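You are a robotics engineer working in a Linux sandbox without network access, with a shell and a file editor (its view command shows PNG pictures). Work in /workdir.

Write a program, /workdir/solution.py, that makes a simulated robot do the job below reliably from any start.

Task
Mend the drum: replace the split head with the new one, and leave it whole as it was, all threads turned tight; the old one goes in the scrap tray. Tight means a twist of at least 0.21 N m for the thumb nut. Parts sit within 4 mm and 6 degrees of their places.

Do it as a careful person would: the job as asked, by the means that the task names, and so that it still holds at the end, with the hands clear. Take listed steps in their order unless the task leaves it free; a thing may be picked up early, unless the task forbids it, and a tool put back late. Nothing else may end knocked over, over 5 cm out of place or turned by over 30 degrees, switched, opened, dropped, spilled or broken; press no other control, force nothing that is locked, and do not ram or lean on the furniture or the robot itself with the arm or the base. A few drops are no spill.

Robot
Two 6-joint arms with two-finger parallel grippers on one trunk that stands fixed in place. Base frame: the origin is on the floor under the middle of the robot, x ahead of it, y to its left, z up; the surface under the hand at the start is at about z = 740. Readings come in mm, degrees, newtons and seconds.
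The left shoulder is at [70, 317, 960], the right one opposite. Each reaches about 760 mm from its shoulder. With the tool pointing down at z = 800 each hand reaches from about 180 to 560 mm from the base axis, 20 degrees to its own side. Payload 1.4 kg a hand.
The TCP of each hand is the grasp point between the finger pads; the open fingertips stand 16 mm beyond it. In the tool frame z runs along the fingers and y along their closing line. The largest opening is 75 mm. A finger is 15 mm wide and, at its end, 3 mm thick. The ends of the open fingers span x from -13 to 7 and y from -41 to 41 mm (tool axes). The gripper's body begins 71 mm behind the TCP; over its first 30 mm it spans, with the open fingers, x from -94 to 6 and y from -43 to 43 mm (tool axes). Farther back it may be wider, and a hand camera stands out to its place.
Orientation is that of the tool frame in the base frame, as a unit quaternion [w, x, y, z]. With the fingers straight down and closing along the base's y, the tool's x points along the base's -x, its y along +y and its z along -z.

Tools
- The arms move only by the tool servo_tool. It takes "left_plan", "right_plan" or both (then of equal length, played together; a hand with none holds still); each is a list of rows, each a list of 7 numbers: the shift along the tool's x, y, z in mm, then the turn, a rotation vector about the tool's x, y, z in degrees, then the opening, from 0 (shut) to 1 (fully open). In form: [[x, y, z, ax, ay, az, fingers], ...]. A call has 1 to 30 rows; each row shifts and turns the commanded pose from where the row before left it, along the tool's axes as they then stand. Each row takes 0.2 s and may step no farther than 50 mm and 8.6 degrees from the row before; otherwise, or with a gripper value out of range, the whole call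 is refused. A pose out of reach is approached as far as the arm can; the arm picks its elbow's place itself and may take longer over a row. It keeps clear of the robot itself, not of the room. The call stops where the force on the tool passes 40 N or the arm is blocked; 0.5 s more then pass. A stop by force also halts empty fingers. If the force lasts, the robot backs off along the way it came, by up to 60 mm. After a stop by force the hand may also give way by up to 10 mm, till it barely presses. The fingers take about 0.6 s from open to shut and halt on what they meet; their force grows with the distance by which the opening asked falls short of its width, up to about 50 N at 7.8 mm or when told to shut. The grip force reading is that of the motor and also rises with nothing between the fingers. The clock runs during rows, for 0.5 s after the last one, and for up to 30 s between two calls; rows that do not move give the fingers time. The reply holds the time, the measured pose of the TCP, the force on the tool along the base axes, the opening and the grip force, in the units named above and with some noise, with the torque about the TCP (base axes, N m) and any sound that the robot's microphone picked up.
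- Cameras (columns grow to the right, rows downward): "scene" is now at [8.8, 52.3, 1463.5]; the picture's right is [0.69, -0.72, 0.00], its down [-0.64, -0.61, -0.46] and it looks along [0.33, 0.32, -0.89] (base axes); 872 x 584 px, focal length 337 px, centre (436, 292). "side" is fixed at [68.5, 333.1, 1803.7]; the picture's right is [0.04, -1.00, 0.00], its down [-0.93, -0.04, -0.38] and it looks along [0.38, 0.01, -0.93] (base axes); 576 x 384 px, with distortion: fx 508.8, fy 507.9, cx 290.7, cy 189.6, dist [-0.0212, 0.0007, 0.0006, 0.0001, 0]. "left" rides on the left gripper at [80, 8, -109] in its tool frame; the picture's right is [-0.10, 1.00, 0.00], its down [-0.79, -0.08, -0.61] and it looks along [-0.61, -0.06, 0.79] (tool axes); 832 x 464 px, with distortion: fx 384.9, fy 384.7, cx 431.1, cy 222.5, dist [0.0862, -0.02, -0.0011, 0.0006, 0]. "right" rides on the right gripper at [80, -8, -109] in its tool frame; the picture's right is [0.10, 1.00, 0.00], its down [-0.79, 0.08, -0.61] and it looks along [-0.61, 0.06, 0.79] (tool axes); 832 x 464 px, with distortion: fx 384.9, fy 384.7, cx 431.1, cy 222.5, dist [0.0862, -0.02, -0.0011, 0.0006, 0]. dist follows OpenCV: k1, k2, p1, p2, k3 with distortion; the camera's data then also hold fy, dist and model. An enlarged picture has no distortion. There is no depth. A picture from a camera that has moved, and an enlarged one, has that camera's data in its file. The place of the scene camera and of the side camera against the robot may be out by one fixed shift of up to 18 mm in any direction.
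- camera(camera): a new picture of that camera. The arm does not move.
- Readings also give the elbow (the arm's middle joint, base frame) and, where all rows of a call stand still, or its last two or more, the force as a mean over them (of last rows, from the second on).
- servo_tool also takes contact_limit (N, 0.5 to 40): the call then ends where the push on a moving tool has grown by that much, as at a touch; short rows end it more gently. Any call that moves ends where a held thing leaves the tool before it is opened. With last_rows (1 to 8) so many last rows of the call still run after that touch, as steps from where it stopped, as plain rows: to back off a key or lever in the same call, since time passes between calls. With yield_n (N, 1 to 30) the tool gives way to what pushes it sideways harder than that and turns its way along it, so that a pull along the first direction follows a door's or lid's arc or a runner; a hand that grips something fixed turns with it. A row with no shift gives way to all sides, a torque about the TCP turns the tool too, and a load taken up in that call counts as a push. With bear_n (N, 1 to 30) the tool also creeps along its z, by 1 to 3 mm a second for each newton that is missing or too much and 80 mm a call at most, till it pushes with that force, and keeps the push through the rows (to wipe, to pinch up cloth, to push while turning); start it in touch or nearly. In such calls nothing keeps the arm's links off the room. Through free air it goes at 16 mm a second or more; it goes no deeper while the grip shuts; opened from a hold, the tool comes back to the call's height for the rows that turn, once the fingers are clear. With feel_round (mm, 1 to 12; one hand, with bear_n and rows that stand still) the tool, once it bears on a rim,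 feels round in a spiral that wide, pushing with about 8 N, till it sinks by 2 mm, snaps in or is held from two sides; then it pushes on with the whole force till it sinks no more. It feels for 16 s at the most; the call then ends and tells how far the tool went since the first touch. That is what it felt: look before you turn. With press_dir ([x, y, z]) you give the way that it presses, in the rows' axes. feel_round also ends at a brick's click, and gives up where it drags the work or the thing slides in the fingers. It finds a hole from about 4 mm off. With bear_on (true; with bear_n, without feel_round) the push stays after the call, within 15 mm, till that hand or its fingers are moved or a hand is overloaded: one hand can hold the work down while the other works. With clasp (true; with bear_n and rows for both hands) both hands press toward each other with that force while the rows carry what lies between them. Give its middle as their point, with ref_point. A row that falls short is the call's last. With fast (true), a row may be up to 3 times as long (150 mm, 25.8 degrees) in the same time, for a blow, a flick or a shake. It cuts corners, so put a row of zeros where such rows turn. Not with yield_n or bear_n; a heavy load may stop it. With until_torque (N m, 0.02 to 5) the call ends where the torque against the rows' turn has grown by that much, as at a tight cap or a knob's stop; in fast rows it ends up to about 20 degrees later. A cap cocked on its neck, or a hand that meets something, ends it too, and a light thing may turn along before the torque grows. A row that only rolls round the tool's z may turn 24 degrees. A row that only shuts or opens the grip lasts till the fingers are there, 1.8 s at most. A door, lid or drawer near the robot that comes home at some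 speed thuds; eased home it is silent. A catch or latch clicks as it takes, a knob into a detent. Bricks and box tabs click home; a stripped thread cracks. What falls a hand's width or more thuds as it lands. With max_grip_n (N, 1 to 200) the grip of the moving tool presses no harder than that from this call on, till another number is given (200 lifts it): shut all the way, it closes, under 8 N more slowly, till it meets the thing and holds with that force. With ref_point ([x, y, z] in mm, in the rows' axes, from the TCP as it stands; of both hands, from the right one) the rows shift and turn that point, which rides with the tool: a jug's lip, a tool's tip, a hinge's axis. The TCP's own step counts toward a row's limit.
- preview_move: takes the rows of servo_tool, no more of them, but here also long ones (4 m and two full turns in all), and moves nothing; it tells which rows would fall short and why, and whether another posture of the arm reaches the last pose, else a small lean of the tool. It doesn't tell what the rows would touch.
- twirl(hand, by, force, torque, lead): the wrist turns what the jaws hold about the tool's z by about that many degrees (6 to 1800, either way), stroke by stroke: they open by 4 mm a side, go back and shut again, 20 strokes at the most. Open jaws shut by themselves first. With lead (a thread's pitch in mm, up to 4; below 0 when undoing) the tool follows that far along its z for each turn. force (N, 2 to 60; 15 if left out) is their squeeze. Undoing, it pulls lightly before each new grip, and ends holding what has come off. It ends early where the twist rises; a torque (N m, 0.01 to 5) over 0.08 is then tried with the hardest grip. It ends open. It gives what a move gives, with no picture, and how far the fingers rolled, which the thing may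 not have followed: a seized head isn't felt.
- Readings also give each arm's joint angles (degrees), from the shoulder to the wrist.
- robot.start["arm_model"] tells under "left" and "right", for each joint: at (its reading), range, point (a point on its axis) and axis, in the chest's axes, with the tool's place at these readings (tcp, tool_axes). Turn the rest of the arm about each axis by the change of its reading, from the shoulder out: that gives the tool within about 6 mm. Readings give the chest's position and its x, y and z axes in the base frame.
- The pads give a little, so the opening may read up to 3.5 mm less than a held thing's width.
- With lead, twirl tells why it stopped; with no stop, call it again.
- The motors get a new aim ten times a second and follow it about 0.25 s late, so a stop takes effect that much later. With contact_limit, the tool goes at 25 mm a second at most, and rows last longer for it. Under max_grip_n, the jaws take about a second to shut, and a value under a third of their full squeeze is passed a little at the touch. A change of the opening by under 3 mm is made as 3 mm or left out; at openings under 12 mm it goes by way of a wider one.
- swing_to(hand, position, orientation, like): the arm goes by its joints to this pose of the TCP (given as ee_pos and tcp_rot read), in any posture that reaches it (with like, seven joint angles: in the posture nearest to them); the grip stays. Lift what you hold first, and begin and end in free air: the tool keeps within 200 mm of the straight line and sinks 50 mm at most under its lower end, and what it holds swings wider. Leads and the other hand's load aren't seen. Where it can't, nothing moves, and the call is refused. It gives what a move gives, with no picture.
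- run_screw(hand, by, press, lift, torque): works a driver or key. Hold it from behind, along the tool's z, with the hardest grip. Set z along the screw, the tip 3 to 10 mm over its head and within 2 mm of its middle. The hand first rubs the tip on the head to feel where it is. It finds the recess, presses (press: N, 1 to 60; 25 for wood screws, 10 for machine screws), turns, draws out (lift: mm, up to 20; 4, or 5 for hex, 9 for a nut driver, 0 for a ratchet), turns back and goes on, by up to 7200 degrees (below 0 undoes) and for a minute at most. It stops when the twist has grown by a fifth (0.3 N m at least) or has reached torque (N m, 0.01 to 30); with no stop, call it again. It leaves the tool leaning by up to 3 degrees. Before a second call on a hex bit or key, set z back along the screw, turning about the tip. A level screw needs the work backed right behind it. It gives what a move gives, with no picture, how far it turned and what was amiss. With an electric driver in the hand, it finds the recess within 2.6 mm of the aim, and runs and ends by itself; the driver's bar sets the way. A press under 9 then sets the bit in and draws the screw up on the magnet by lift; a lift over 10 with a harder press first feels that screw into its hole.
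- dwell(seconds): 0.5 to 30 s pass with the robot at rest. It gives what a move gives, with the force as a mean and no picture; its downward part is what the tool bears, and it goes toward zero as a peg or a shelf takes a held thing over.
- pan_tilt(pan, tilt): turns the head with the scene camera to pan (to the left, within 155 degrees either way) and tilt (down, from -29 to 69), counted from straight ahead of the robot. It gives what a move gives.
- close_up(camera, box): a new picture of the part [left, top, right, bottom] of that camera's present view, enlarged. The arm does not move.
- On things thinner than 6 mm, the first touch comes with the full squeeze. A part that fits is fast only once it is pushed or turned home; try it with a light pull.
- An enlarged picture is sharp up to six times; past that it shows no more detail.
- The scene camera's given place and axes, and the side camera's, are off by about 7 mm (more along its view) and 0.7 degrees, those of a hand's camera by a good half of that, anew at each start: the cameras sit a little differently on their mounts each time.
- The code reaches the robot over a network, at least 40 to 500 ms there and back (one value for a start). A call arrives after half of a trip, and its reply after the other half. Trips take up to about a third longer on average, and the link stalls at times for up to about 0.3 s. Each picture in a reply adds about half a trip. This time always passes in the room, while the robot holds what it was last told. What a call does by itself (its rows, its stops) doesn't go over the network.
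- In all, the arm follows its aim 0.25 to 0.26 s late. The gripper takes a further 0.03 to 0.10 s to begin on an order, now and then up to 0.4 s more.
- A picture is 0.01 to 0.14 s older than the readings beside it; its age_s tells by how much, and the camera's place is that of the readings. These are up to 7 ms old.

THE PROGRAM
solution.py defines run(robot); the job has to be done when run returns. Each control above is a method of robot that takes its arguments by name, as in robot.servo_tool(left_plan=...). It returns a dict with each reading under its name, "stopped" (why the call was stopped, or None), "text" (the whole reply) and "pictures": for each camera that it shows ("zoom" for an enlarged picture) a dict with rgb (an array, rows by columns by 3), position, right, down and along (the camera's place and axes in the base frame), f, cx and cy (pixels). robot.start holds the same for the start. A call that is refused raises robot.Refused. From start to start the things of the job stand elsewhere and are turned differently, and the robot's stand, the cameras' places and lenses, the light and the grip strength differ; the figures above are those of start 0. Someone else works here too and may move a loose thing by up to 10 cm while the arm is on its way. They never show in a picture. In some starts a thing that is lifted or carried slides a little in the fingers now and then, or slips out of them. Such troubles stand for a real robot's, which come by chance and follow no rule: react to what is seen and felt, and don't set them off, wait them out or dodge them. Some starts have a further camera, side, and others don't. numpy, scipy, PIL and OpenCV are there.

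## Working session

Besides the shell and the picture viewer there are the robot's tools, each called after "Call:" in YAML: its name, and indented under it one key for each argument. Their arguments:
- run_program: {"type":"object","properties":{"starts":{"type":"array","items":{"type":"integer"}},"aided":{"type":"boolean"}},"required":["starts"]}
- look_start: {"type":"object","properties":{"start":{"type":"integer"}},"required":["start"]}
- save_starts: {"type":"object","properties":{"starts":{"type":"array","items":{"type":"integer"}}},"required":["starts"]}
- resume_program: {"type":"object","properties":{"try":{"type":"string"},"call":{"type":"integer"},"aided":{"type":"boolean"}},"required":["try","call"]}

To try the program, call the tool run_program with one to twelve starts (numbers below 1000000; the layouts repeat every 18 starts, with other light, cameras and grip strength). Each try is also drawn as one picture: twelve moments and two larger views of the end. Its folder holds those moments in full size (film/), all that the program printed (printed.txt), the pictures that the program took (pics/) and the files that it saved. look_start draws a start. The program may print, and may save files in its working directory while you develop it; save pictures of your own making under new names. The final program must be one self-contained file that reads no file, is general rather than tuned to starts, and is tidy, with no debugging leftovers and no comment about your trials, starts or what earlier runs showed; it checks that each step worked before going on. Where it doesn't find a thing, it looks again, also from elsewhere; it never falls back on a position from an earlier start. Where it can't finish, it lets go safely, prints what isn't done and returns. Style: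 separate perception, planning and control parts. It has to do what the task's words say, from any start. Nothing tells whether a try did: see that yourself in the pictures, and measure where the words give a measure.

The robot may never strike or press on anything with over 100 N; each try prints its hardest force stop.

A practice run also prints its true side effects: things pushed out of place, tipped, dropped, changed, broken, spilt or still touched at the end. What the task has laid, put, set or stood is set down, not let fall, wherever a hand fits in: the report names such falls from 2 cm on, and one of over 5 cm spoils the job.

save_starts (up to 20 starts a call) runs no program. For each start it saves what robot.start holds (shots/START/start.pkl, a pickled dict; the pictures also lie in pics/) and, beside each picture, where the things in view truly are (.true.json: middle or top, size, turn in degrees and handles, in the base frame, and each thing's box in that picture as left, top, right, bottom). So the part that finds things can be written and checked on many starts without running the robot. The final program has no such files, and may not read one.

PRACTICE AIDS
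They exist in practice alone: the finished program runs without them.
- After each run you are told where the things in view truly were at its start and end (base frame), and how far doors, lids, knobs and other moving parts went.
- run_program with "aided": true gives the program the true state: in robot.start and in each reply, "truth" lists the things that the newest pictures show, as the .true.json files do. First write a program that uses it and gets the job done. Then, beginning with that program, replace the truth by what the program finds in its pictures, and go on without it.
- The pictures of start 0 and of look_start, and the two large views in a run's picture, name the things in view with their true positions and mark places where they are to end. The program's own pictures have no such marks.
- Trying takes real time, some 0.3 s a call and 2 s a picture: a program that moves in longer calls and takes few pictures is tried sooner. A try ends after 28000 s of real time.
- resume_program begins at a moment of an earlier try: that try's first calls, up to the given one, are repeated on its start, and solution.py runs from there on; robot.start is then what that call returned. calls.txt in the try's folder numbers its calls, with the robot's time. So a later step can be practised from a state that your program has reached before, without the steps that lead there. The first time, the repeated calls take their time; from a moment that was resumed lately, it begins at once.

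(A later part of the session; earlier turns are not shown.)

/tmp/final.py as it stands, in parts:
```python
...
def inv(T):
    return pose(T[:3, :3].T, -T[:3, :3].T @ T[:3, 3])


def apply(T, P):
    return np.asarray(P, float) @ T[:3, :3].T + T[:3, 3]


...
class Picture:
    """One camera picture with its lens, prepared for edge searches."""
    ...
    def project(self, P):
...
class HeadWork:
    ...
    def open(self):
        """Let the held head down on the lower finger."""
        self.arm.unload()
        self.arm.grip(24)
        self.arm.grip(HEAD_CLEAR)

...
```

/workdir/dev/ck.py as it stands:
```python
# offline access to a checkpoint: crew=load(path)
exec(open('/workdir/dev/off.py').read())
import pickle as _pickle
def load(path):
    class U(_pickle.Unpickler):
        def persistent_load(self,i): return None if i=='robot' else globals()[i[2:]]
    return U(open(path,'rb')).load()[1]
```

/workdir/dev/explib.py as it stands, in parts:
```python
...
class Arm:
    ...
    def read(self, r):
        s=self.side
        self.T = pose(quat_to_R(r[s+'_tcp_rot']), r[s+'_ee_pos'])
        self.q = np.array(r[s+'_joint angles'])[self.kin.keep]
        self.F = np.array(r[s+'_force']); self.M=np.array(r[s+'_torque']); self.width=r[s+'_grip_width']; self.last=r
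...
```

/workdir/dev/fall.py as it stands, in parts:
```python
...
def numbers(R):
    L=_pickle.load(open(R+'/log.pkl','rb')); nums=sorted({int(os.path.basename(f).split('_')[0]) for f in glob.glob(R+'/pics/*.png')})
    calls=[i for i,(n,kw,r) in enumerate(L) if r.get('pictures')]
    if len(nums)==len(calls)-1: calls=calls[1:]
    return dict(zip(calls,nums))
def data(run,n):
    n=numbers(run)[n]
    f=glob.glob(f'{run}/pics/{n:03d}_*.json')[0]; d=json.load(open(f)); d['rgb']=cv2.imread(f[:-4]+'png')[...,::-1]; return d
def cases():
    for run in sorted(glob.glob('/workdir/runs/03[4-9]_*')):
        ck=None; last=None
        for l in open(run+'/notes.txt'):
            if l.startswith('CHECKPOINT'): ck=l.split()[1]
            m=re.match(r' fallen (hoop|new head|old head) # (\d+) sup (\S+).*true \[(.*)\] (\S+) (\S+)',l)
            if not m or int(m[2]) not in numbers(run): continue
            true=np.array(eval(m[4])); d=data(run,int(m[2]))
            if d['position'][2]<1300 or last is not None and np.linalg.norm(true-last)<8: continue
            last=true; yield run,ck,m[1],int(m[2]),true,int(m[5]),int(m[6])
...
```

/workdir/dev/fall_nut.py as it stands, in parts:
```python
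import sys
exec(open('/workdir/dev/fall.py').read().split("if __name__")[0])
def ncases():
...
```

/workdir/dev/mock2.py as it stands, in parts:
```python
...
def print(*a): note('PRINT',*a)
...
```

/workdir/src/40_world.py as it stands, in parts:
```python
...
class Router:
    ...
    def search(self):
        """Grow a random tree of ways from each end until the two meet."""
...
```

Call:
run_program:
  starts: [252,253,254,255,256,257,258,259,260,261,262,263]

```text
start 252: the program ran to its end; ended at 1857 s after 1097 calls; force stops 0; side effects: none; picture: runs/039_start252/film.png
truly, at the start (base frame, mm): new head middle [545.0, 660.0, 779.0], turned -63.0 degrees; drum hoop middle [390.0, 350.0, 821.0], turned -90.0 degrees; thumb nut middle [460.0, 280.0, 831.0], turned -90.0 degrees; thumb nut middle [460.0, 420.0, 831.0], turned -90.0 degrees; thumb nut middle [320.0, 420.0, 831.0], turned -90.0 degrees; thumb nut middle [320.0, 280.0, 831.0], turned -90.0 degrees; split head middle [390.0, 350.0, 809.0], turned -90.0 degrees; scrap tray top [451.0, 56.0, 744.0], turned -92.0 degrees; small drum shell middle [390.0, 350.0, 783.0], turned -90.0 degrees; scrap tray middle [451.0, 56.0, 755.0], turned -92.0 degrees
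truly, at the end (base frame, mm): new head middle [389.0, 362.0, 809.0], turned -16.0 degrees; drum hoop middle [387.0, 363.0, 821.0], turned -99.0 degrees; thumb nut middle [447.0, 283.0, 830.0], turned -166.0 degrees; thumb nut middle [468.0, 422.0, 830.0], turned 161.0 degrees; thumb nut middle [329.0, 443.0, 830.0], turned -23.0 degrees; thumb nut middle [309.0, 304.0, 830.0], turned -129.0 degrees; split head middle [463.0, 76.0, 752.0], turned -110.0 degrees; scrap tray top [451.0, 56.0, 744.0], turned -92.0 degrees; small drum shell middle [388.0, 363.0, 783.0], turned -99.0 degrees
The drum is mended.

start 253: the program ran to its end; ended at 2273 s after 1246 calls; force stops 0; side effects: none; picture: runs/039_start253/film.png
truly, at the start (base frame, mm): new head middle [609.0, 120.0, 779.0], turned -131.0 degrees; drum hoop middle [417.0, 7.0, 821.0], turned -135.0 degrees; thumb nut middle [417.0, -92.0, 831.0], turned -135.0 degrees; thumb nut middle [516.0, 7.0, 831.0], turned -135.0 degrees; thumb nut middle [417.0, 106.0, 831.0], turned -135.0 degrees; thumb nut middle [318.0, 7.0, 831.0], turned -135.0 degrees; split head middle [417.0, 7.0, 809.0], turned -135.0 degrees; scrap tray top [258.0, -286.0, 744.0], turned -137.0 degrees; small drum shell middle [417.0, 7.0, 783.0], turned -135.0 degrees; scrap tray middle [258.0, -286.0, 755.0], turned -137.0 degrees; head rest middle [609.0, 120.0, 762.0], turned -131.0 degrees
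truly, at the end (base frame, mm): new head middle [421.0, 10.0, 809.0], turned -173.0 degrees; drum hoop middle [420.0, 10.0, 821.0], turned -142.0 degrees; thumb nut middle [409.0, -88.0, 830.0], turned 134.0 degrees; thumb nut middle [520.0, -3.0, 830.0], turned 110.0 degrees; thumb nut middle [435.0, 108.0, 830.0], turned -36.0 degrees; thumb nut middle [324.0, 23.0, 830.0], turned 16.0 degrees; split head middle [247.0, -306.0, 752.0], turned -169.0 degrees; scrap tray top [258.0, -286.0, 744.0], turned -137.0 degrees; scrap tray middle [258.0, -286.0, 755.0], turned -137.0 degrees
The drum is mended.

start 254: the program ran to its end; ended at 2877 s after 1365 calls; force stops 0; side effects: none; picture: runs/039_start254/film.png
truly, at the start (base frame, mm): new head middle [409.0, 398.0, 779.0], turned -10.0 degrees; drum hoop middle [488.0, 64.0, 821.0], turned -45.0 degrees; thumb nut middle [587.0, 64.0, 831.0], turned -45.0 degrees; thumb nut middle [488.0, 163.0, 831.0], turned -45.0 degrees; thumb nut middle [389.0, 64.0, 831.0], turned -45.0 degrees; thumb nut middle [488.0, -35.0, 831.0], turned -45.0 degrees; split head middle [488.0, 64.0, 809.0], turned -45.0 degrees; scrap tray top [739.0, -88.0, 744.0], turned -42.0 degrees; small drum shell middle [488.0, 64.0, 783.0], turned -45.0 degrees; head rest middle [409.0, 398.0, 762.0], turned -10.0 degrees
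truly, at the end (base frame, mm): new head middle [489.0, 55.0, 809.0], turned -43.0 degrees; drum hoop middle [488.0, 55.0, 821.0], turned -51.0 degrees; thumb nut middle [588.0, 46.0, 830.0], turned -164.0 degrees; thumb nut middle [500.0, 155.0, 830.0], turned 122.0 degrees; thumb nut middle [391.0, 66.0, 830.0], turned -164.0 degrees; thumb nut middle [480.0, -42.0, 830.0], turned -104.0 degrees; split head middle [771.0, -91.0, 752.0], turned -112.0 degrees; scrap tray top [739.0, -88.0, 744.0], turned -42.0 degrees; head rest middle [409.0, 398.0, 762.0], turned -10.0 degrees; harmonica middle [-202.0, -739.0, 860.0], turned 125.0 degrees
The drum is mended.

start 255: the program ran to its end; ended at 2513 s after 1241 calls; force stops 0; side effects: none; picture: runs/039_start255/film.png
truly, at the start (base frame, mm): new head middle [689.0, 92.0, 779.0], turned -117.0 degrees; drum hoop middle [417.0, 7.0, 821.0], turned -135.0 degrees; thumb nut middle [417.0, -92.0, 831.0], turned -135.0 degrees; thumb nut middle [516.0, 7.0, 831.0], turned -135.0 degrees; thumb nut middle [417.0, 106.0, 831.0], turned -135.0 degrees; thumb nut middle [318.0, 7.0, 831.0], turned -135.0 degrees; split head middle [417.0, 7.0, 809.0], turned -135.0 degrees; scrap tray top [243.0, -276.0, 744.0], turned -144.0 degrees; scrap tray middle [243.0, -276.0, 755.0], turned -144.0 degrees; small drum shell middle [417.0, 7.0, 783.0], turned -135.0 degrees
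truly, at the end (base frame, mm): new head middle [411.0, 20.0, 809.0], turned -121.0 degrees; drum hoop middle [413.0, 19.0, 821.0], turned -137.0 degrees; thumb nut middle [408.0, -78.0, 830.0], turned -157.0 degrees; thumb nut middle [510.0, 18.0, 830.0], turned 137.0 degrees; thumb nut middle [415.0, 120.0, 830.0], turned 22.0 degrees; thumb nut middle [312.0, 24.0, 830.0], turned 167.0 degrees; split head middle [231.0, -305.0, 752.0], turned 174.0 degrees; scrap tray top [243.0, -276.0, 744.0], turned -144.0 degrees; scrap tray middle [243.0, -276.0, 755.0], turned -144.0 degrees
The drum is mended.

start 256: the program ran to its end; ended at 2378 s after 1225 calls; force stops 0; side effects: none; picture: runs/039_start256/film.png
truly, at the start (base frame, mm): new head middle [641.0, 64.0, 779.0], turned -154.0 degrees; drum hoop middle [382.0, -28.0, 821.0], turned -135.0 degrees; thumb nut middle [382.0, -127.0, 831.0], turned -135.0 degrees; thumb nut middle [481.0, -28.0, 831.0], turned -135.0 degrees; thumb nut middle [382.0, 71.0, 831.0], turned -135.0 degrees; thumb nut middle [283.0, -28.0, 831.0], turned -135.0 degrees; split head middle [382.0, -28.0, 809.0], turned -135.0 degrees; scrap tray top [262.0, -305.0, 744.0], turned -161.0 degrees; scrap tray middle [262.0, -305.0, 755.0], turned -161.0 degrees; small drum shell middle [382.0, -28.0, 783.0], turned -135.0 degrees; leaflet middle [706.0, -272.0, 873.0], turned -135.0 degrees
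truly, at the end (base frame, mm): new head middle [386.0, -23.0, 809.0], turned 166.0 degrees; drum hoop middle [386.0, -24.0, 821.0], turned -142.0 degrees; thumb nut middle [373.0, -123.0, 830.0], turned 137.0 degrees; thumb nut middle [484.0, -37.0, 830.0], turned 96.0 degrees; thumb nut middle [397.0, 74.0, 830.0], turned 58.0 degrees; thumb nut middle [287.0, -12.0, 830.0], turned -152.0 degrees; split head middle [254.0, -335.0, 752.0], turned -143.0 degrees; scrap tray top [262.0, -305.0, 744.0], turned -161.0 degrees; scrap tray middle [262.0, -305.0, 755.0], turned -161.0 degrees
The drum is mended.

start 257: the program ran to its end; ended at 2167 s after 1107 calls; force stops 0; side effects: none; picture: runs/039_start257/film.png
truly, at the start (base frame, mm): new head middle [682.0, 12.0, 779.0], turned -157.0 degrees; drum hoop middle [346.0, -64.0, 821.0], turned -135.0 degrees; thumb nut middle [346.0, -163.0, 831.0], turned -135.0 degrees; thumb nut middle [445.0, -64.0, 831.0], turned -135.0 degrees; thumb nut middle [346.0, 35.0, 831.0], turned -135.0 degrees; thumb nut middle [247.0, -64.0, 831.0], turned -135.0 degrees; split head middle [346.0, -64.0, 809.0], turned -135.0 degrees; scrap tray top [295.0, -348.0, 744.0], turned -123.0 degrees; small drum shell middle [346.0, -64.0, 783.0], turned -135.0 degrees; scrap tray middle [295.0, -348.0, 755.0], turned -123.0 degrees
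truly, at the end (base frame, mm): new head middle [352.0, -66.0, 809.0], turned 148.0 degrees; drum hoop middle [352.0, -65.0, 821.0], turned -149.0 degrees; thumb nut middle [327.0, -162.0, 830.0], turned 143.0 degrees; thumb nut middle [447.0, -90.0, 830.0], turned 145.0 degrees; thumb nut middle [375.0, 30.0, 830.0], turned 82.0 degrees; thumb nut middle [255.0, -42.0, 830.0], turned 138.0 degrees; split head middle [295.0, -379.0, 752.0], turned -125.0 degrees; scrap tray top [295.0, -348.0, 744.0], turned -123.0 degrees; scrap tray middle [295.0, -348.0, 755.0], turned -123.0 degrees
The drum is mended.

start 258: the program ran to its end; ended at 2207 s after 1287 calls; force stops 0; side effects: none; picture: runs/039_start258/film.png
truly, at the start (base frame, mm): new head middle [684.0, 114.0, 779.0], turned -110.0 degrees; drum hoop middle [417.0, -64.0, 821.0], turned -135.0 degrees; thumb nut middle [417.0, -163.0, 831.0], turned -135.0 degrees; thumb nut middle [516.0, -64.0, 831.0], turned -135.0 degrees; thumb nut middle [417.0, 35.0, 831.0], turned -135.0 degrees; thumb nut middle [318.0, -64.0, 831.0], turned -135.0 degrees; split head middle [417.0, -64.0, 809.0], turned -135.0 degrees; scrap tray top [245.0, -366.0, 744.0], turned -126.0 degrees; small drum shell middle [417.0, -64.0, 783.0], turned -135.0 degrees; scrap tray middle [245.0, -366.0, 755.0], turned -126.0 degrees
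truly, at the end (base frame, mm): new head middle [421.0, -69.0, 809.0], turned 177.0 degrees; drum hoop middle [421.0, -69.0, 821.0], turned -143.0 degrees; thumb nut middle [408.0, -168.0, 830.0], turned -125.0 degrees; thumb nut middle [519.0, -83.0, 830.0], turned 66.0 degrees; thumb nut middle [434.0, 28.0, 830.0], turned 40.0 degrees; thumb nut middle [323.0, -57.0, 830.0], turned -28.0 degrees; split head middle [259.0, -344.0, 752.0], turned -143.0 degrees; scrap tray top [245.0, -366.0, 744.0], turned -126.0 degrees; scrap tray middle [245.0, -366.0, 755.0], turned -126.0 degrees
The drum is mended.

start 259: the program ran to its end; ended at 2185 s after 1282 calls; force stops 0; side effects: none; picture: runs/039_start259/film.png
truly, at the start (base frame, mm): new head middle [754.0, 116.0, 779.0], turned -96.0 degrees; drum hoop middle [417.0, 7.0, 821.0], turned -135.0 degrees; thumb nut middle [417.0, -92.0, 831.0], turned -135.0 degrees; thumb nut middle [516.0, 7.0, 831.0], turned -135.0 degrees; thumb nut middle [417.0, 106.0, 831.0], turned -135.0 degrees; thumb nut middle [318.0, 7.0, 831.0], turned -135.0 degrees; split head middle [417.0, 7.0, 809.0], turned -135.0 degrees; scrap tray top [287.0, -236.0, 744.0], turned -141.0 degrees; scrap tray middle [287.0, -236.0, 755.0], turned -141.0 degrees; small drum shell middle [417.0, 7.0, 783.0], turned -135.0 degrees; leaflet middle [659.0, -284.0, 873.0], turned -136.0 degrees
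truly, at the end (base frame, mm): new head middle [420.0, 25.0, 809.0], turned -120.0 degrees; drum hoop middle [419.0, 25.0, 821.0], turned -136.0 degrees; thumb nut middle [419.0, -75.0, 830.0], turned 171.0 degrees; thumb nut middle [520.0, 22.0, 830.0], turned 135.0 degrees; thumb nut middle [423.0, 123.0, 830.0], turned -36.0 degrees; thumb nut middle [322.0, 26.0, 830.0], turned -156.0 degrees; split head middle [290.0, -220.0, 752.0], turned -108.0 degrees; scrap tray top [287.0, -236.0, 744.0], turned -141.0 degrees; scrap tray middle [287.0, -236.0, 755.0], turned -141.0 degrees
The drum is mended.

start 260: the program ran to its end; ended at 2211 s after 1270 calls; force stops 0; side effects: none; picture: runs/039_start260/film.png
truly, at the start (base frame, mm): new head middle [646.0, 101.0, 779.0], turned -155.0 degrees; drum hoop middle [417.0, 7.0, 821.0], turned -135.0 degrees; thumb nut middle [417.0, -92.0, 831.0], turned -135.0 degrees; thumb nut middle [516.0, 7.0, 831.0], turned -135.0 degrees; thumb nut middle [417.0, 106.0, 831.0], turned -135.0 degrees; thumb nut middle [318.0, 7.0, 831.0], turned -135.0 degrees; split head middle [417.0, 7.0, 809.0], turned -135.0 degrees; scrap tray top [273.0, -304.0, 744.0], turned -126.0 degrees; small drum shell middle [417.0, 7.0, 783.0], turned -135.0 degrees; scrap tray middle [273.0, -304.0, 755.0], turned -126.0 degrees
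truly, at the end (base frame, mm): new head middle [412.0, 16.0, 809.0], turned 161.0 degrees; drum hoop middle [413.0, 18.0, 821.0], turned -148.0 degrees; thumb nut middle [390.0, -79.0, 830.0], turned 157.0 degrees; thumb nut middle [510.0, -7.0, 830.0], turned 68.0 degrees; thumb nut middle [437.0, 113.0, 830.0], turned 16.0 degrees; thumb nut middle [317.0, 41.0, 830.0], turned 94.0 degrees; split head middle [275.0, -336.0, 752.0], turned -163.0 degrees; scrap tray top [273.0, -304.0, 744.0], turned -126.0 degrees; scrap tray middle [273.0, -304.0, 755.0], turned -126.0 degrees
The drum is mended.

start 261: the program ran to its end; ended at 2764 s after 1252 calls; force stops 0; side effects: none; picture: runs/039_start261/film.png
truly, at the start (base frame, mm): new head middle [655.0, 129.0, 779.0], turned -139.0 degrees; drum hoop middle [417.0, 7.0, 821.0], turned -135.0 degrees; thumb nut middle [417.0, -92.0, 831.0], turned -135.0 degrees; thumb nut middle [516.0, 7.0, 831.0], turned -135.0 degrees; thumb nut middle [417.0, 106.0, 831.0], turned -135.0 degrees; thumb nut middle [318.0, 7.0, 831.0], turned -135.0 degrees; split head middle [417.0, 7.0, 809.0], turned -135.0 degrees; scrap tray top [264.0, -261.0, 744.0], turned -105.0 degrees; small drum shell middle [417.0, 7.0, 783.0], turned -135.0 degrees; scrap tray middle [264.0, -261.0, 755.0], turned -105.0 degrees; leaflet middle [674.0, -283.0, 873.0], turned -131.0 degrees
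truly, at the end (base frame, mm): new head middle [417.0, 18.0, 809.0], turned 178.0 degrees; drum hoop middle [416.0, 18.0, 821.0], turned -135.0 degrees; thumb nut middle [417.0, -81.0, 830.0], turned -165.0 degrees; thumb nut middle [517.0, 18.0, 830.0], turned -178.0 degrees; thumb nut middle [418.0, 117.0, 830.0], turned -172.0 degrees; thumb nut middle [319.0, 19.0, 830.0], turned -172.0 degrees; split head middle [251.0, -284.0, 752.0], turned -178.0 degrees; scrap tray top [264.0, -260.0, 744.0], turned -105.0 degrees; scrap tray middle [264.0, -260.0, 755.0], turned -105.0 degrees
The drum is mended.

start 262: the program ran to its end; ended at 2200 s after 1284 calls; force stops 0; side effects: none; picture: runs/039_start262/film.png
truly, at the start (base frame, mm): new head middle [698.0, 212.0, 779.0], turned -156.0 degrees; drum hoop middle [417.0, 7.0, 821.0], turned -135.0 degrees; thumb nut middle [417.0, -92.0, 831.0], turned -135.0 degrees; thumb nut middle [516.0, 7.0, 831.0], turned -135.0 degrees; thumb nut middle [417.0, 106.0, 831.0], turned -135.0 degrees; thumb nut middle [318.0, 7.0, 831.0], turned -135.0 degrees; split head middle [417.0, 7.0, 809.0], turned -135.0 degrees; scrap tray top [242.0, -243.0, 744.0], turned -150.0 degrees; small drum shell middle [417.0, 7.0, 783.0], turned -135.0 degrees; scrap tray middle [242.0, -243.0, 755.0], turned -150.0 degrees; leaflet middle [717.0, -242.0, 873.0], turned -140.0 degrees
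truly, at the end (base frame, mm): new head middle [422.0, 14.0, 809.0], turned 164.0 degrees; drum hoop middle [424.0, 15.0, 821.0], turned -141.0 degrees; thumb nut middle [411.0, -85.0, 830.0], turned 157.0 degrees; thumb nut middle [520.0, 2.0, 830.0], turned 100.0 degrees; thumb nut middle [433.0, 111.0, 830.0], turned -59.0 degrees; thumb nut middle [323.0, 24.0, 830.0], turned 115.0 degrees; split head middle [236.0, -277.0, 752.0], turned -164.0 degrees; scrap tray top [242.0, -243.0, 744.0], turned -150.0 degrees; scrap tray middle [242.0, -243.0, 755.0], turned -150.0 degrees
The drum is mended.

start 263: the program ran to its end; ended at 2596 s after 1354 calls; force stops 0; side effects: none; picture: runs/039_start263/film.png
truly, at the start (base frame, mm): new head middle [694.0, 165.0, 779.0], turned -107.0 degrees; drum hoop middle [417.0, 7.0, 821.0], turned -135.0 degrees; thumb nut middle [417.0, -92.0, 831.0], turned -135.0 degrees; thumb nut middle [516.0, 7.0, 831.0], turned -135.0 degrees; thumb nut middle [417.0, 106.0, 831.0], turned -135.0 degrees; thumb nut middle [318.0, 7.0, 831.0], turned -135.0 degrees; split head middle [417.0, 7.0, 809.0], turned -135.0 degrees; scrap tray top [313.0, -302.0, 744.0], turned -128.0 degrees; small drum shell middle [417.0, 7.0, 783.0], turned -135.0 degrees; scrap tray middle [313.0, -302.0, 755.0], turned -128.0 degrees
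truly, at the end (base frame, mm): new head middle [424.0, 4.0, 809.0], turned -124.0 degrees; drum hoop middle [424.0, 5.0, 821.0], turned -142.0 degrees; thumb nut middle [411.0, -95.0, 830.0], turned 161.0 degrees; thumb nut middle [520.0, -8.0, 830.0], turned -109.0 degrees; thumb nut middle [433.0, 102.0, 830.0], turned -13.0 degrees; thumb nut middle [324.0, 15.0, 830.0], turned 133.0 degrees; split head middle [307.0, -318.0, 752.0], turned -159.0 degrees; scrap tray top [313.0, -302.0, 744.0], turned -128.0 degrees; scrap tray middle [313.0, -302.0, 755.0], turned -128.0 degrees
The drum is mended.
```

```bash
cd /workdir; ls -d runs/039* runs/04* 2>/dev/null | tr '\n' ' '; echo; grep "MISHAP" runs/039_start*/notes.txt | sed 's/runs.039_start//; s/.notes.txt//' | cut -c1-200; echo; for s in $(seq 252 263); do echo -n "$s: "; grep "DRAWN . 0.45" runs/039_start$s/notes.txt | python3 -c "
import sys,re
print([max(eval(re.search(r'\[.*\]',l)[0])[-4:]) for l in sys.stdin], end=' ')"; echo -n "inserts $(grep -c INSERT runs/039_start$s/notes.txt) hovers $(grep -c HOVER runs/039_start$s/notes.txt) downs $(grep -c '^DOWN' runs/039_start$s/notes.txt) nudges $(grep -c NUDGE runs/039_start$s/notes.txt) "; grep "^END" runs/039_start$s/notes.txt | cut -c1-36; done; cat final.sh; cat dev/lint.py | head -40
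```

```text
runs/039_start252 runs/039_start253 runs/039_start254 runs/039_start255 runs/039_start256 runs/039_start257 runs/039_start258 runs/039_start259 runs/039_start260 runs/039_start261 runs/039_start262 runs/039_start263 
255:MISHAP # 457 _send < play < glide < hoist < lift < take_from_shell < take < scrap_old_head | stopped in row 3 (left hand): the held thing left the tool; the commanded pose is now the measured one
256:MISHAP # 500 _send < play < glide < hoist < take < fit_hoop | stopped in row 3 (right hand): the held thing left the tool; the commanded pose is now the measured one
258:MISHAP # 716 confirm < pick_up < fetch < fit_nuts | the fourth nut is not seen where it was
258:MISHAP # 747 _send < play < travel < lay_down < set_down < fetch < fit_nuts | stopped in row 6 (right hand): the held thing left the tool; the commanded pose is now the measured one
258:MISHAP # 785 confirm < let_go < lay_down < set_down < fetch < fit_nuts | the fourth nut is not seen where it was
259:MISHAP # 684 confirm < pick_up < fetch < fit_nuts | the second nut is not seen where it was
262:MISHAP # 901 confirm < pick_up < fetch < fit_nuts | the third nut is not seen where it was
263:MISHAP # 628 confirm < pick_up < fetch < fit_nuts | the first nut is not seen where it was
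263:MISHAP # 658 play < glide < pick_up < fetch < fit_nuts | a pose is beyond the left arm's reach
263:MISHAP # 812 confirm < pick_up < fetch < fit_nuts | the second nut is not seen where it was
263:MISHAP # 950 confirm < pick_up < fetch < fit_nuts | the third nut is not seen where it was

252: [0.54, 0.49, 0.5, 0.28, 0.55] inserts 4 hovers 3 downs 1 nudges 0 END t 1856.7 real 2864 cpu 188 {'swi
253: [0.54, 0.52, 0.5, 0.55] inserts 4 hovers 4 downs 1 nudges 0 END t 2272.6 real 3392 cpu 218 {'swi
254: [0.39, 0.5, 0.51, 0.56] inserts 4 hovers 3 downs 1 nudges 0 END t 2876.4 real 4168 cpu 246 {'swi
255: [0.4, 0.38, 0.48, 0.38] inserts 4 hovers 3 downs 1 nudges 0 END t 2513.2 real 3621 cpu 232 {'swi
256: [0.48, 0.55, 0.56, 0.51] inserts 4 hovers 6 downs 1 nudges 0 END t 2378.3 real 3481 cpu 217 {'swi
257: [0.53, 0.54, 0.57, 0.46] inserts 4 hovers 2 downs 1 nudges 0 END t 2166.7 real 3129 cpu 197 {'swi
258: [0.53, 0.52, 0.51, 0.39] inserts 4 hovers 4 downs 1 nudges 0 END t 2206.6 real 3330 cpu 243 {'swi
259: [0.43, 0.52, 0.79, 0.5] inserts 4 hovers 2 downs 1 nudges 0 END t 2185.0 real 3369 cpu 226 {'swi
260: [0.5, 0.64, 0.48, 0.38] inserts 4 hovers 4 downs 1 nudges 0 END t 2211.3 real 3507 cpu 221 {'swi
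261: [0.5, 0.59, 0.43, 0.6] inserts 4 hovers 5 downs 1 nudges 0 END t 2764.2 real 3862 cpu 240 {'swi
262: [0.57, 0.53, 0.55, 0.48] inserts 7 hovers 5 downs 1 nudges 0 END t 2200.2 real 3424 cpu 234 {'swi
263: [0.54, 0.54, 0.56, 0.55] inserts 4 hovers 6 downs 1 nudges 0 END t 2595.6 real 3811 cpu 280 {'swi
#!/bin/bash
# the self-contained program, without the development lines
cd /workdir; cat src/*.py | grep -v '#DBG$' > "${1:-solution.py}"
python3 dev/lint.py "${1:-solution.py}"
import ast,sys,builtins,collections,re
src=open(sys.argv[1]).read(); t=ast.parse(src)
loads=collections.Counter(); stores=collections.Counter(); attrs=collections.Counter(); astores=collections.Counter(); defs=[]
for n in ast.walk(t):
    if isinstance(n,ast.Name): (loads if isinstance(n.ctx,ast.Load) else stores)[n.id]+=1
    elif isinstance(n,ast.Attribute): (attrs if isinstance(n.ctx,ast.Load) else astores)[n.attr]+=1
    elif isinstance(n,(ast.FunctionDef,ast.ClassDef)): defs.append(n.name)
    elif isinstance(n,ast.arg): stores[n.arg]+=1
    elif isinstance(n,ast.alias): stores[(n.asname or n.name).split('.')[0]]+=1
    elif isinstance(n,ast.ExceptHandler) and n.name: stores[n.name]+=1
print('undefined',[k for k in loads if k not in stores and k not in defs and not hasattr(builtins,k)])
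print('unused defs',[d for d in defs if not loads[d] and not attrs[d] and not d.startswith('__') and d!='run'])
print('unused names',[k for k in stores if not loads[k] and not attrs[k] and k!='_'])
print('unused attrs',[k for k in astores if not attrs[k]])
for f in ast.walk(t):
    if isinstance(f,ast.FunctionDef):
        ld={n.id for n in ast.walk(f) if isinstance(n,ast.Name) and isinstance(n.ctx,ast.Load)}
        st={n.id for n in ast.walk(f) if isinstance(n,ast.Name) and isinstance(n.ctx,ast.Store)}|{a.arg for a in f.args.args}
        u=st-ld-{'_','self','cls'}
        if u: print('  unused in',f.name,u)
L=src.split('\n'); print(len(L),'lines;',sum(len(l)>120 for l in L),'over 120;',sum(len(l)>130 for l in L),'over 130; longest',max(map(len,L)))
```

View /workdir/runs/039_start259/film.png

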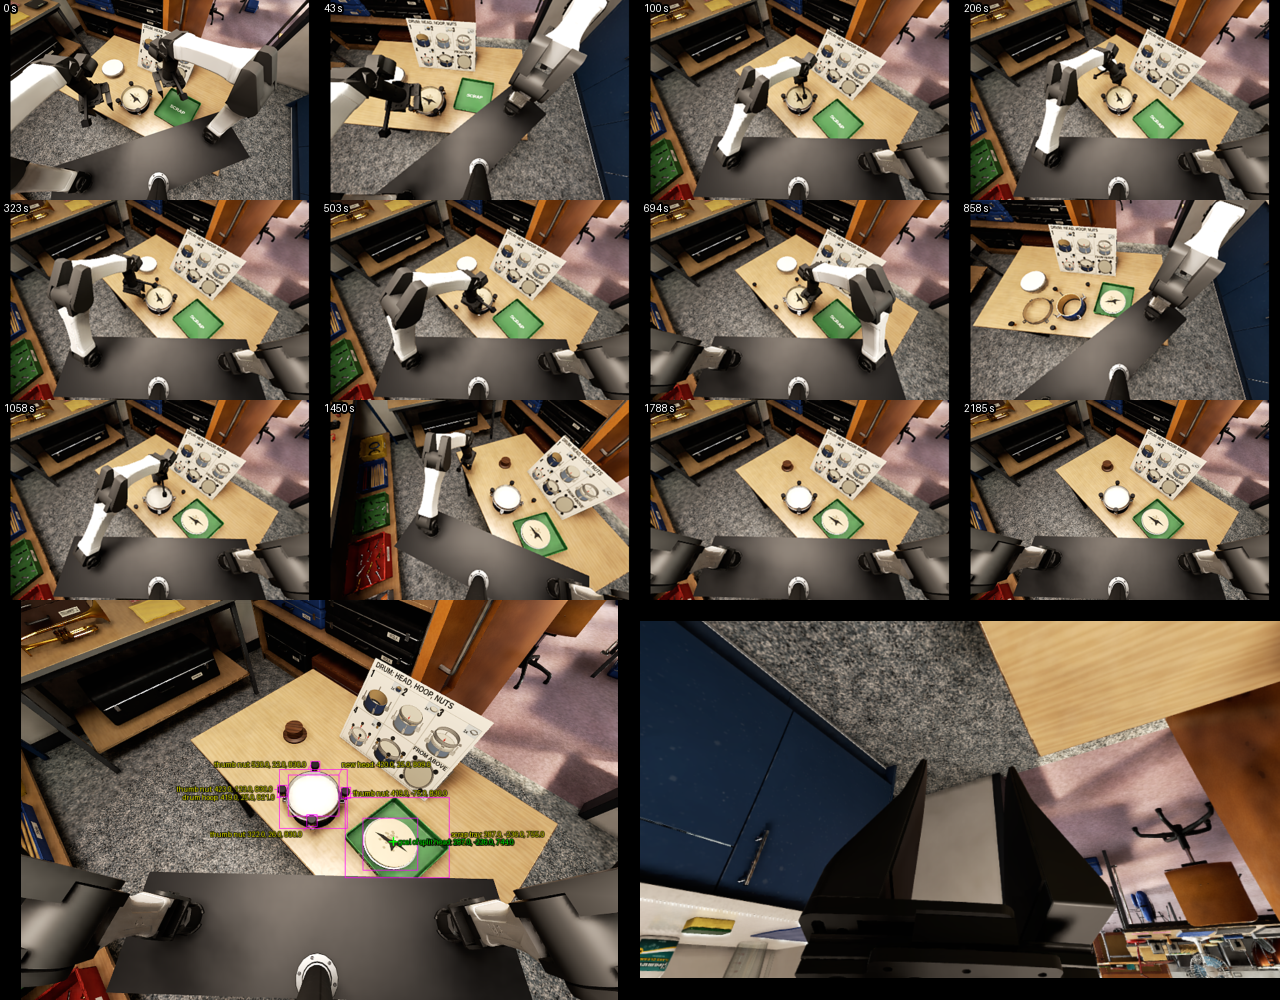

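```bash
cd /workdir; for r in 039_start258 039_start259 039_start262 039_start263 038_start247 038_start250 038_start244; do echo "== $r"; grep -h "  spot\|  lay \|^MISHAP\|fallen\|^PICK" runs/$r/notes.txt | sed 's/  */ /g; s/ 740\.//; s/< fetch < fit_nuts//; s/sur 0 //; s/; the commanded.*//' | cut -c1-130 | awk '/^ spot/{printf "%s;", $0; next} {print}'; done
```

```text
== 039_start258
 spot [472. 90.] 18 lean 30; spot [ 304. -174.] -53 lean 0; spot [ 436. -258.] 6 lean 0; spot [520. 150.] -18 lean 8;PICK first nut right 18 24 32.7 True 0 tilt 0
PICK third nut right 52 16 32.7 True 0 tilt 0
PICK fourth nut right 7 16 32.7 True 0 tilt 0
MISHAP # 716 confirm < pick_up  | the fourth nut is not seen where it was
 fallen fourth nut # 731 sup 0.79 n 147 est [ 404.1 -278. 758.2] tilt 180 toward -70 
 fallen fourth nut # 732 sup 0.74 n 147 est [ 401.7 -276.6 762.5] tilt 180 toward -72 
PICK fourth nut right 84 45 8.0 True 0 tilt 180
 fallen fourth nut # 736 sup 0.68 n 147 sur 3 est [ 403.5 -278.5 756.4] tilt 179 toward 85 
 lay [ 350.15 -633.48] 40 lean -135 tilt 107
MISHAP # 747 _send < play < travel < lay_down < set_down  | stopped in row 6 (right hand): the held thing left the tool
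 fallen fourth nut # 762 sup 0.79 n 146 est [ 425.4 -332.5 755. ] tilt 180 toward 35 
 fallen fourth nut # 763 sup 0.74 n 146 est [ 422.6 -330.7 759.7] tilt 180 toward 35 
PICK fourth nut right -5 45 8.0 True 0 tilt 180
 fallen fourth nut # 766 sup 0.58 n 146 sur 1 est [ 424.5 -335.6 757.5] tilt 179 toward 8 
 lay [ 348.84 -634.85] 40 lean -135 tilt 107
 fallen fourth nut # 783 sup 0.20 n 147 sur 12 est [ 321.1 -660.5 751.1] tilt 80 toward -135 
 fallen fourth nut # 785 sup 0.00 n 0 est [ 335.9 -649. 752. ] tilt 72 toward -138 
MISHAP # 785 confirm < let_go < lay_down < set_down  | the fourth nut is not seen where it was
 fallen fourth nut # 800 sup 0.52 n 144 est [ 502. -697.1 773.4] tilt 140 toward 136 
 fallen fourth nut # 801 sup 0.48 n 144 est [ 502.1 -697.1 773.4] tilt 140 toward 136 
 fallen fourth nut # 802 sup 0.55 n 156 sur 1 est [ -53.8 -683.5 764.3] tilt 134 toward -88 
 fallen fourth nut # 804 sup 0.35 n 156 est [ -83.3 -689.5 753.8] tilt 135 toward -94 
 fallen fourth nut # 807 sup 0.67 n 146 est [ 316.6 -667. 756.9] tilt 179 toward -83 
 fallen fourth nut # 808 sup 0.69 n 146 est [ 315.8 -665.5 759.1] tilt 180 toward -92 
PICK fourth nut right 25 45 8.0 True 0 tilt 180
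 fallen fourth nut # 811 sup 0.72 n 146 est [ 315.3 -667.5 757.4] tilt 180 toward -3 
 lay [ 357.52 -596.57] 60 lean -135 tilt 107
 fallen fourth nut # 829 sup 0.82 n 138 sur 2 est [ 356.4 -603.1 751.3] tilt 71 toward -123 
PICK fourth nut right -123 -36 30.700000000000003 True 0 tilt 71
 fallen fourth nut # 833 sup 0.80 n 137 est [ 357.8 -599.2 750.9] tilt 72 toward -123 
PICK second nut left -18 16 32.7 True 0 tilt 0
== 039_start259
 spot [604. 30.] -51 lean 37; spot [376. 162.] 56 lean 1; spot [556. 342.] 85 lean 0; spot [ 496. -162.] 43 lean 0;PICK first nut left -51 36 30.700000000000003 True 0 tilt 0
PICK second nut left -24 16 32.7 True 0 tilt 0
MISHAP # 684 confirm < pick_up  | the second nut is not seen where it was
 fallen second nut # 701 sup 0.67 n 152 est [320.5 94.7 749. ] tilt 72 toward 69 
 fallen second nut # 702 sup 0.69 n 143 sur 1 est [318.8 94.5 753.4] tilt 76 toward 67 
PICK second nut left 247 45 30.700000000000003 True 0 tilt 76
 fallen second nut # 706 sup 0.70 n 73 sur 1 est [316.2 94.8 750.8] tilt 74 toward 65 
 spot [484. 186.] 65 lean -28;PICK second nut left -15 16 32.7 True 0 tilt 0
PICK third nut left 5 16 32.7 True 0 tilt 0
PICK fourth nut right 18 16 32.7 True 0 tilt 0
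== 039_start262
 spot [580. 90.] -47 lean 35; spot [508. 162.] -97 lean 0; spot [340. -90.] -134 lean 0; spot [ 508. -150.] 44 lean -0;PICK first nut left -47 32 32.7 True 0 tilt 0
PICK fourth nut right 19 16 32.7 True 0 tilt 0
PICK second nut left -17 16 32.7 True 0 tilt 0
PICK third nut left -104 16 32.7 True 0 tilt 0
MISHAP # 901 confirm < pick_up  | the third nut is not seen where it was
 fallen third nut # 913 sup 0.74 n 87 est [339.3 -91.4 756.6] tilt 1 toward -76 
 fallen third nut # 914 sup 0.70 n 86 est [337.7 -91.2 759.9] tilt 1 toward -93 
PICK third nut left -135 16 32.7 True 0 tilt 0
== 039_start263
 spot [604. 18.] -52 lean 36; spot [520. 138.] -69 lean 1; spot [ 328. -114.] -137 lean 1; spot [ 484. -162.] 18 lean 0;PICK fourth nut right 18 16 32.7 True 0 tilt 0
PICK first nut left -53 36 30.700000000000003 True 0 tilt 0
MISHAP # 628 confirm < pick_up  | the first nut is not seen where it was
 fallen first nut # 646 sup 0.84 n 146 est [672.6 15.5 757. ] tilt 180 toward -36 
 fallen first nut # 647 sup 0.85 n 146 est [673. 15.5 756.5] tilt 180 toward -63 
PICK first nut left -25 45 8.0 True 0 tilt 180
 fallen first nut # 651 sup 0.68 n 146 sur 3 est [678.7 9.1 760. ] tilt 179 toward -23 
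MISHAP # 658 play < glide < pick_up  | a pose is beyond the left arm's reach
 lay [493.38 248.84] -260 lean -136 tilt 108
 fallen first nut # 669 sup 0.85 n 138 sur 5 est [494.8 247. 751.5] tilt 72 toward -80 
PICK first nut left -80 -36 30.700000000000003 True 0 tilt 72
 fallen first nut # 673 sup 0.85 n 139 sur 1 est [499.9 243.2 751.1] tilt 72 toward -81 
PICK second nut left -19 16 32.7 True 0 tilt 0
MISHAP # 812 confirm < pick_up  | the second nut is not seen where it was
 fallen second nut # 826 sup 0.79 n 137 sur 1 est [512.8 149.5 748.1] tilt 72 toward -102 
 fallen second nut # 827 sup 0.78 n 137 est [512.1 149.3 749.2] tilt 72 toward -102 
PICK second nut left 78 3 30.700000000000003 True 0 tilt 72
 fallen second nut # 830 sup 0.63 n 111 sur 1 est [509.9 150. 752.9] tilt 73 toward -102 
 lay [534.4 199.48] -100 lean -71 tilt 72
 fallen second nut # 844 sup 0.43 n 108 sur 6 est [532.6 190.3 760.6] tilt 72 toward 79 
PICK second nut left 259 45 30.700000000000003 True 0 tilt 72
 fallen second nut # 847 sup 0.70 n 73 sur 5 est [530.8 185. 752.9] tilt 73 toward 79 
 spot [496. 162.] 62 lean -28;PICK second nut left -18 16 32.7 True 0 tilt 0
PICK third nut left -107 16 32.7 True 0 tilt 0
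MISHAP # 950 confirm < pick_up  | the third nut is not seen where it was
 fallen third nut # 963 sup 0.52 n 146 sur 1 est [ 323.6 -112.3 766.1] tilt 118 toward -16 
 fallen third nut # 964 sup 0.49 n 146 est [ 321.9 -112. 770.1] tilt 120 toward -15 
 fallen third nut # 965 sup 0.57 n 153 est [ 546.4 -615.8 755.9] tilt 140 toward 131 
 fallen third nut # 967 sup 0.50 n 143 est [ 541. -603.6 768. ] tilt 134 toward 135 
 fallen third nut # 971 sup 0.73 n 112 est [ 331.4 -116.7 755.2] tilt 1 toward -59 
 fallen third nut # 972 sup 0.72 n 110 sur 1 est [ 330.2 -115. 758. ] tilt 0 toward 106 
PICK third nut left -137 16 32.7 True 0 tilt 0
== 038_start247
 spot [ 328. -114.] -137 lean -0; spot [304. -54.] -135 lean 1; spot [604. 30.] -51 lean 36; spot [ 472. -186.] 15 lean 0;PICK first nut left -57 16 32.7 True 0 tilt 0
PICK second nut left -135 16 32.7 True 0 tilt 0
PICK fourth nut left -51 36 30.700000000000003 True 0 tilt 0
PICK third nut right 16 16 32.7 True 0 tilt 0
MISHAP # 901 confirm < pick_up  | the third nut is not seen where it was
 fallen third nut # 913 sup 0.78 n 134 est [ 482. -268.1 750.7] tilt 89 toward 128 
 fallen third nut # 914 sup 0.77 n 136 est [ 480.4 -267.2 753.4] tilt 89 toward 128 
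PICK third nut right 308 45 30.700000000000003 True 0 tilt 89
 fallen third nut # 917 sup 0.66 n 73 sur 2 est [ 487.3 -270.5 756.2] tilt 89 toward 127 
 spot [ 340. -126.] -48 lean -44;PICK third nut right 32 16 32.7 True 0 tilt 0
== 038_start250
 spot [268. -54.] -60 lean -0; spot [ 352. -102.] -134 lean 0; spot [592. 30.] -52 lean 35; spot [ 508. -138.] -30 lean 0;PICK first nut left -85 16 32.7 True 0 tilt 0
PICK second nut left -134 16 32.7 True 0 tilt 0
MISHAP # 625 confirm < pick_up  | the second nut is not seen where it was
 fallen second nut # 641 sup 0.81 n 91 est [ 350.4 -101.5 762.7] tilt 0 toward 52 
 fallen second nut # 642 sup 0.74 n 91 est [ 350.2 -101.5 763. ] tilt 0 toward -23 
PICK second nut left -134 0 32.7 True 0 tilt 0
PICK fourth nut left -52 32 32.7 True 0 tilt 0
PICK third nut right 20 16 32.7 True 0 tilt 0
== 038_start244
 spot [616. 66.] -48 lean 36; spot [520. 150.] 62 lean 0; spot [268. -42.] -59 lean 1; spot [ 496. -174.] 41 lean 1;PICK first nut left -23 32 32.7 True 0 tilt 0
MISHAP # 566 check_load < pick_up  | the first nut is not between the fingers
 fallen first nut # 586 sup 0.72 n 144 est [611. 172.1 747.5] tilt 75 toward 38 
 fallen first nut # 587 sup 0.69 n 146 est [608.2 171.3 750.9] tilt 74 toward 37 
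PICK second nut left -18 16 32.7 True 0 tilt 0
PICK third nut left -59 16 32.7 True 0 tilt 0
PICK first nut left 37 30 30.700000000000003 True 0 tilt 74
 fallen first nut # 764 sup 0.42 n 146 sur 6 est [601.5 163.2 756.7] tilt 70 toward 37 
 lay [542.04 195.26] -260 lean 101 tilt 90
 fallen first nut # 778 sup 0.47 n 146 sur 2 est [542.7 184.9 753.9] tilt 79 toward 100 
PICK first nut left 280 45 30.700000000000003 True 0 tilt 79
 fallen first nut # 782 sup 0.68 n 73 sur 1 est [543.8 187. 752.8] tilt 84 toward 98 
 spot [436. 186.] 63 lean -39;PICK first nut left -17 32 32.7 True 0 tilt 0
PICK fourth nut right 16 16 32.7 True 0 tilt 0
```

```bash
cd /workdir; cat > dev/track.py <<'EOF'
# usage: track.py run x y from to out [radius] : crops round a table point in every picture between two calls
import sys
exec(open('/workdir/dev/fall.py').read().split('def cases')[0])
run,x,y,a,b,out=sys.argv[1:7]; run='/workdir/runs/'+run; P=np.array([float(x),float(y),758]); R=float(sys.argv[7]) if len(sys.argv)>7 else 70
tiles=[]
for n in sorted(numbers(run)):
    if not int(a)<=n<=int(b): continue
    try: d=data(run,n)
    except Exception: continue
    pic=Picture(d); Q=apply(inv(pic.pose),P)
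    if Q[2]<60: continue
    u,v=pic.project(Q[None])[0]; r=R*pic.f[0]/Q[2]
    if not (0<u<pic.w and 0<v<pic.h): continue
    S=110; k=S/2/r
    img=cv2.warpAffine(np.ascontiguousarray(d['rgb'][...,::-1]),np.array([[k,0,S/2-k*u],[0,k,S/2-k*v]]),(S,S),flags=cv2.INTER_AREA)
    cv2.putText(img,str(n)+('s' if d['position'][2]>1300 else ''),(2,13),0,0.45,(255,0,0),1,cv2.LINE_AA); tiles.append(img)
step=max(1,(len(tiles)+35)//36); tiles=tiles[::-1][::step][::-1]
tiles+=[0*tiles[0]]*(-len(tiles)%12)
cv2.imwrite(out,np.vstack([np.hstack(tiles[i:i+12]) for i in range(0,len(tiles),12)]))
EOF
export OMP_NUM_THREADS=1
python3 dev/track.py 039_start258 436 -258 300 735 /tmp/t1.png & python3 dev/track.py 039_start259 376 162 400 703 /tmp/t2.png; wait
python3 dev/track.py 039_start263 604 18 400 648 /tmp/t3.png & python3 dev/track.py 038_start247 472 -186 450 915 /tmp/t4.png; wait
python3 -c "
import cv2,numpy as np
cv2.imwrite('view/a.png',np.vstack([np.pad(cv2.imread(f'/tmp/t{i}.png'),((0,8),(0,0),(0,0))) for i in (1,2,3,4)]))"; ls runs/039_start258/pics | wc -l
```

```text
690
```

View /workdir/view/a.png

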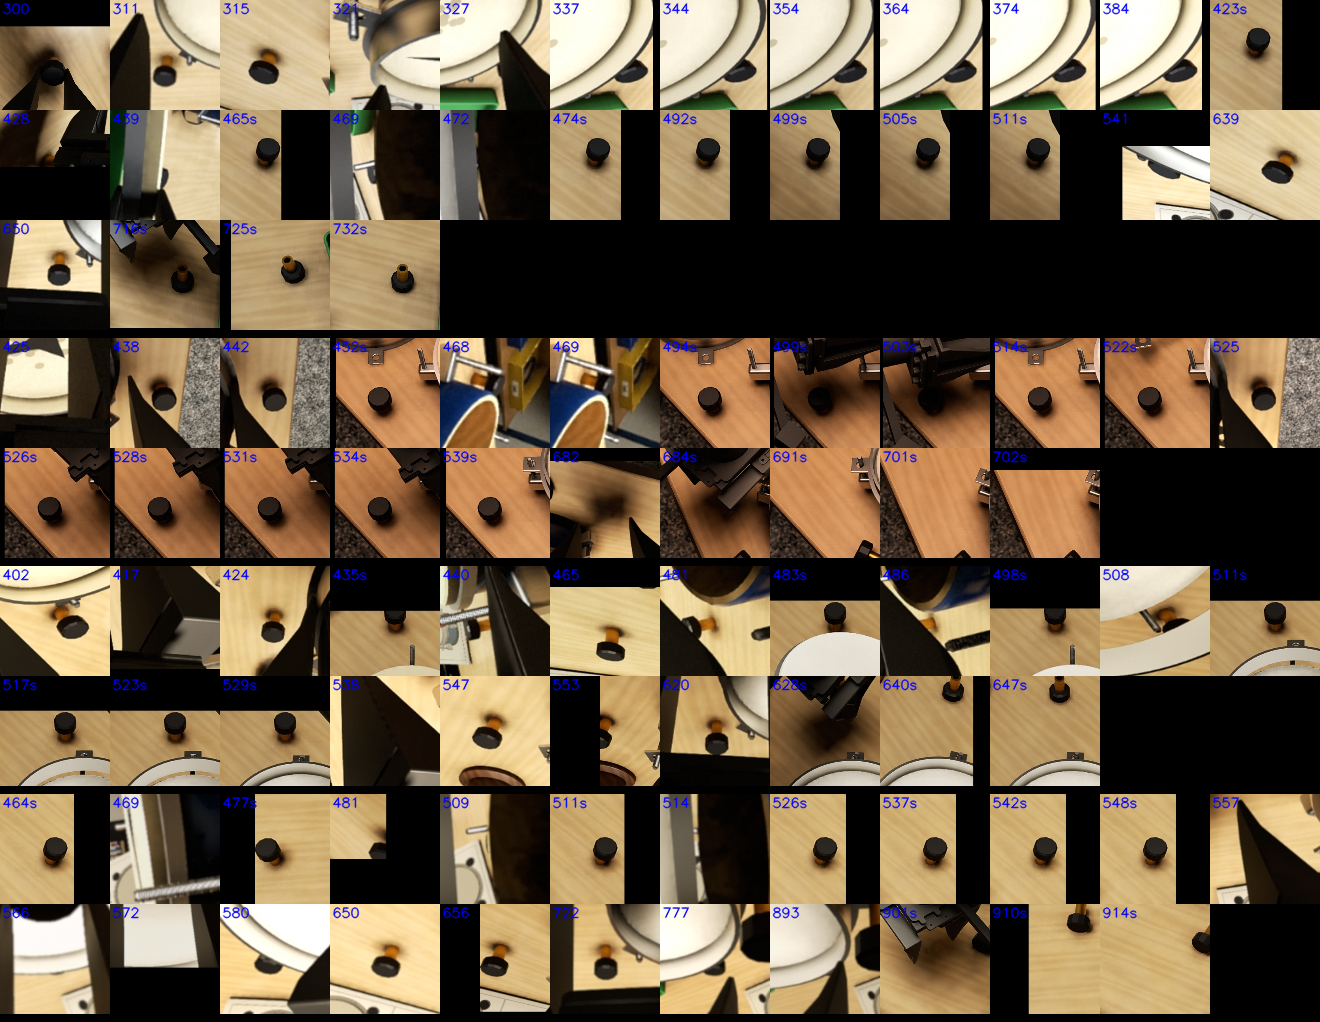

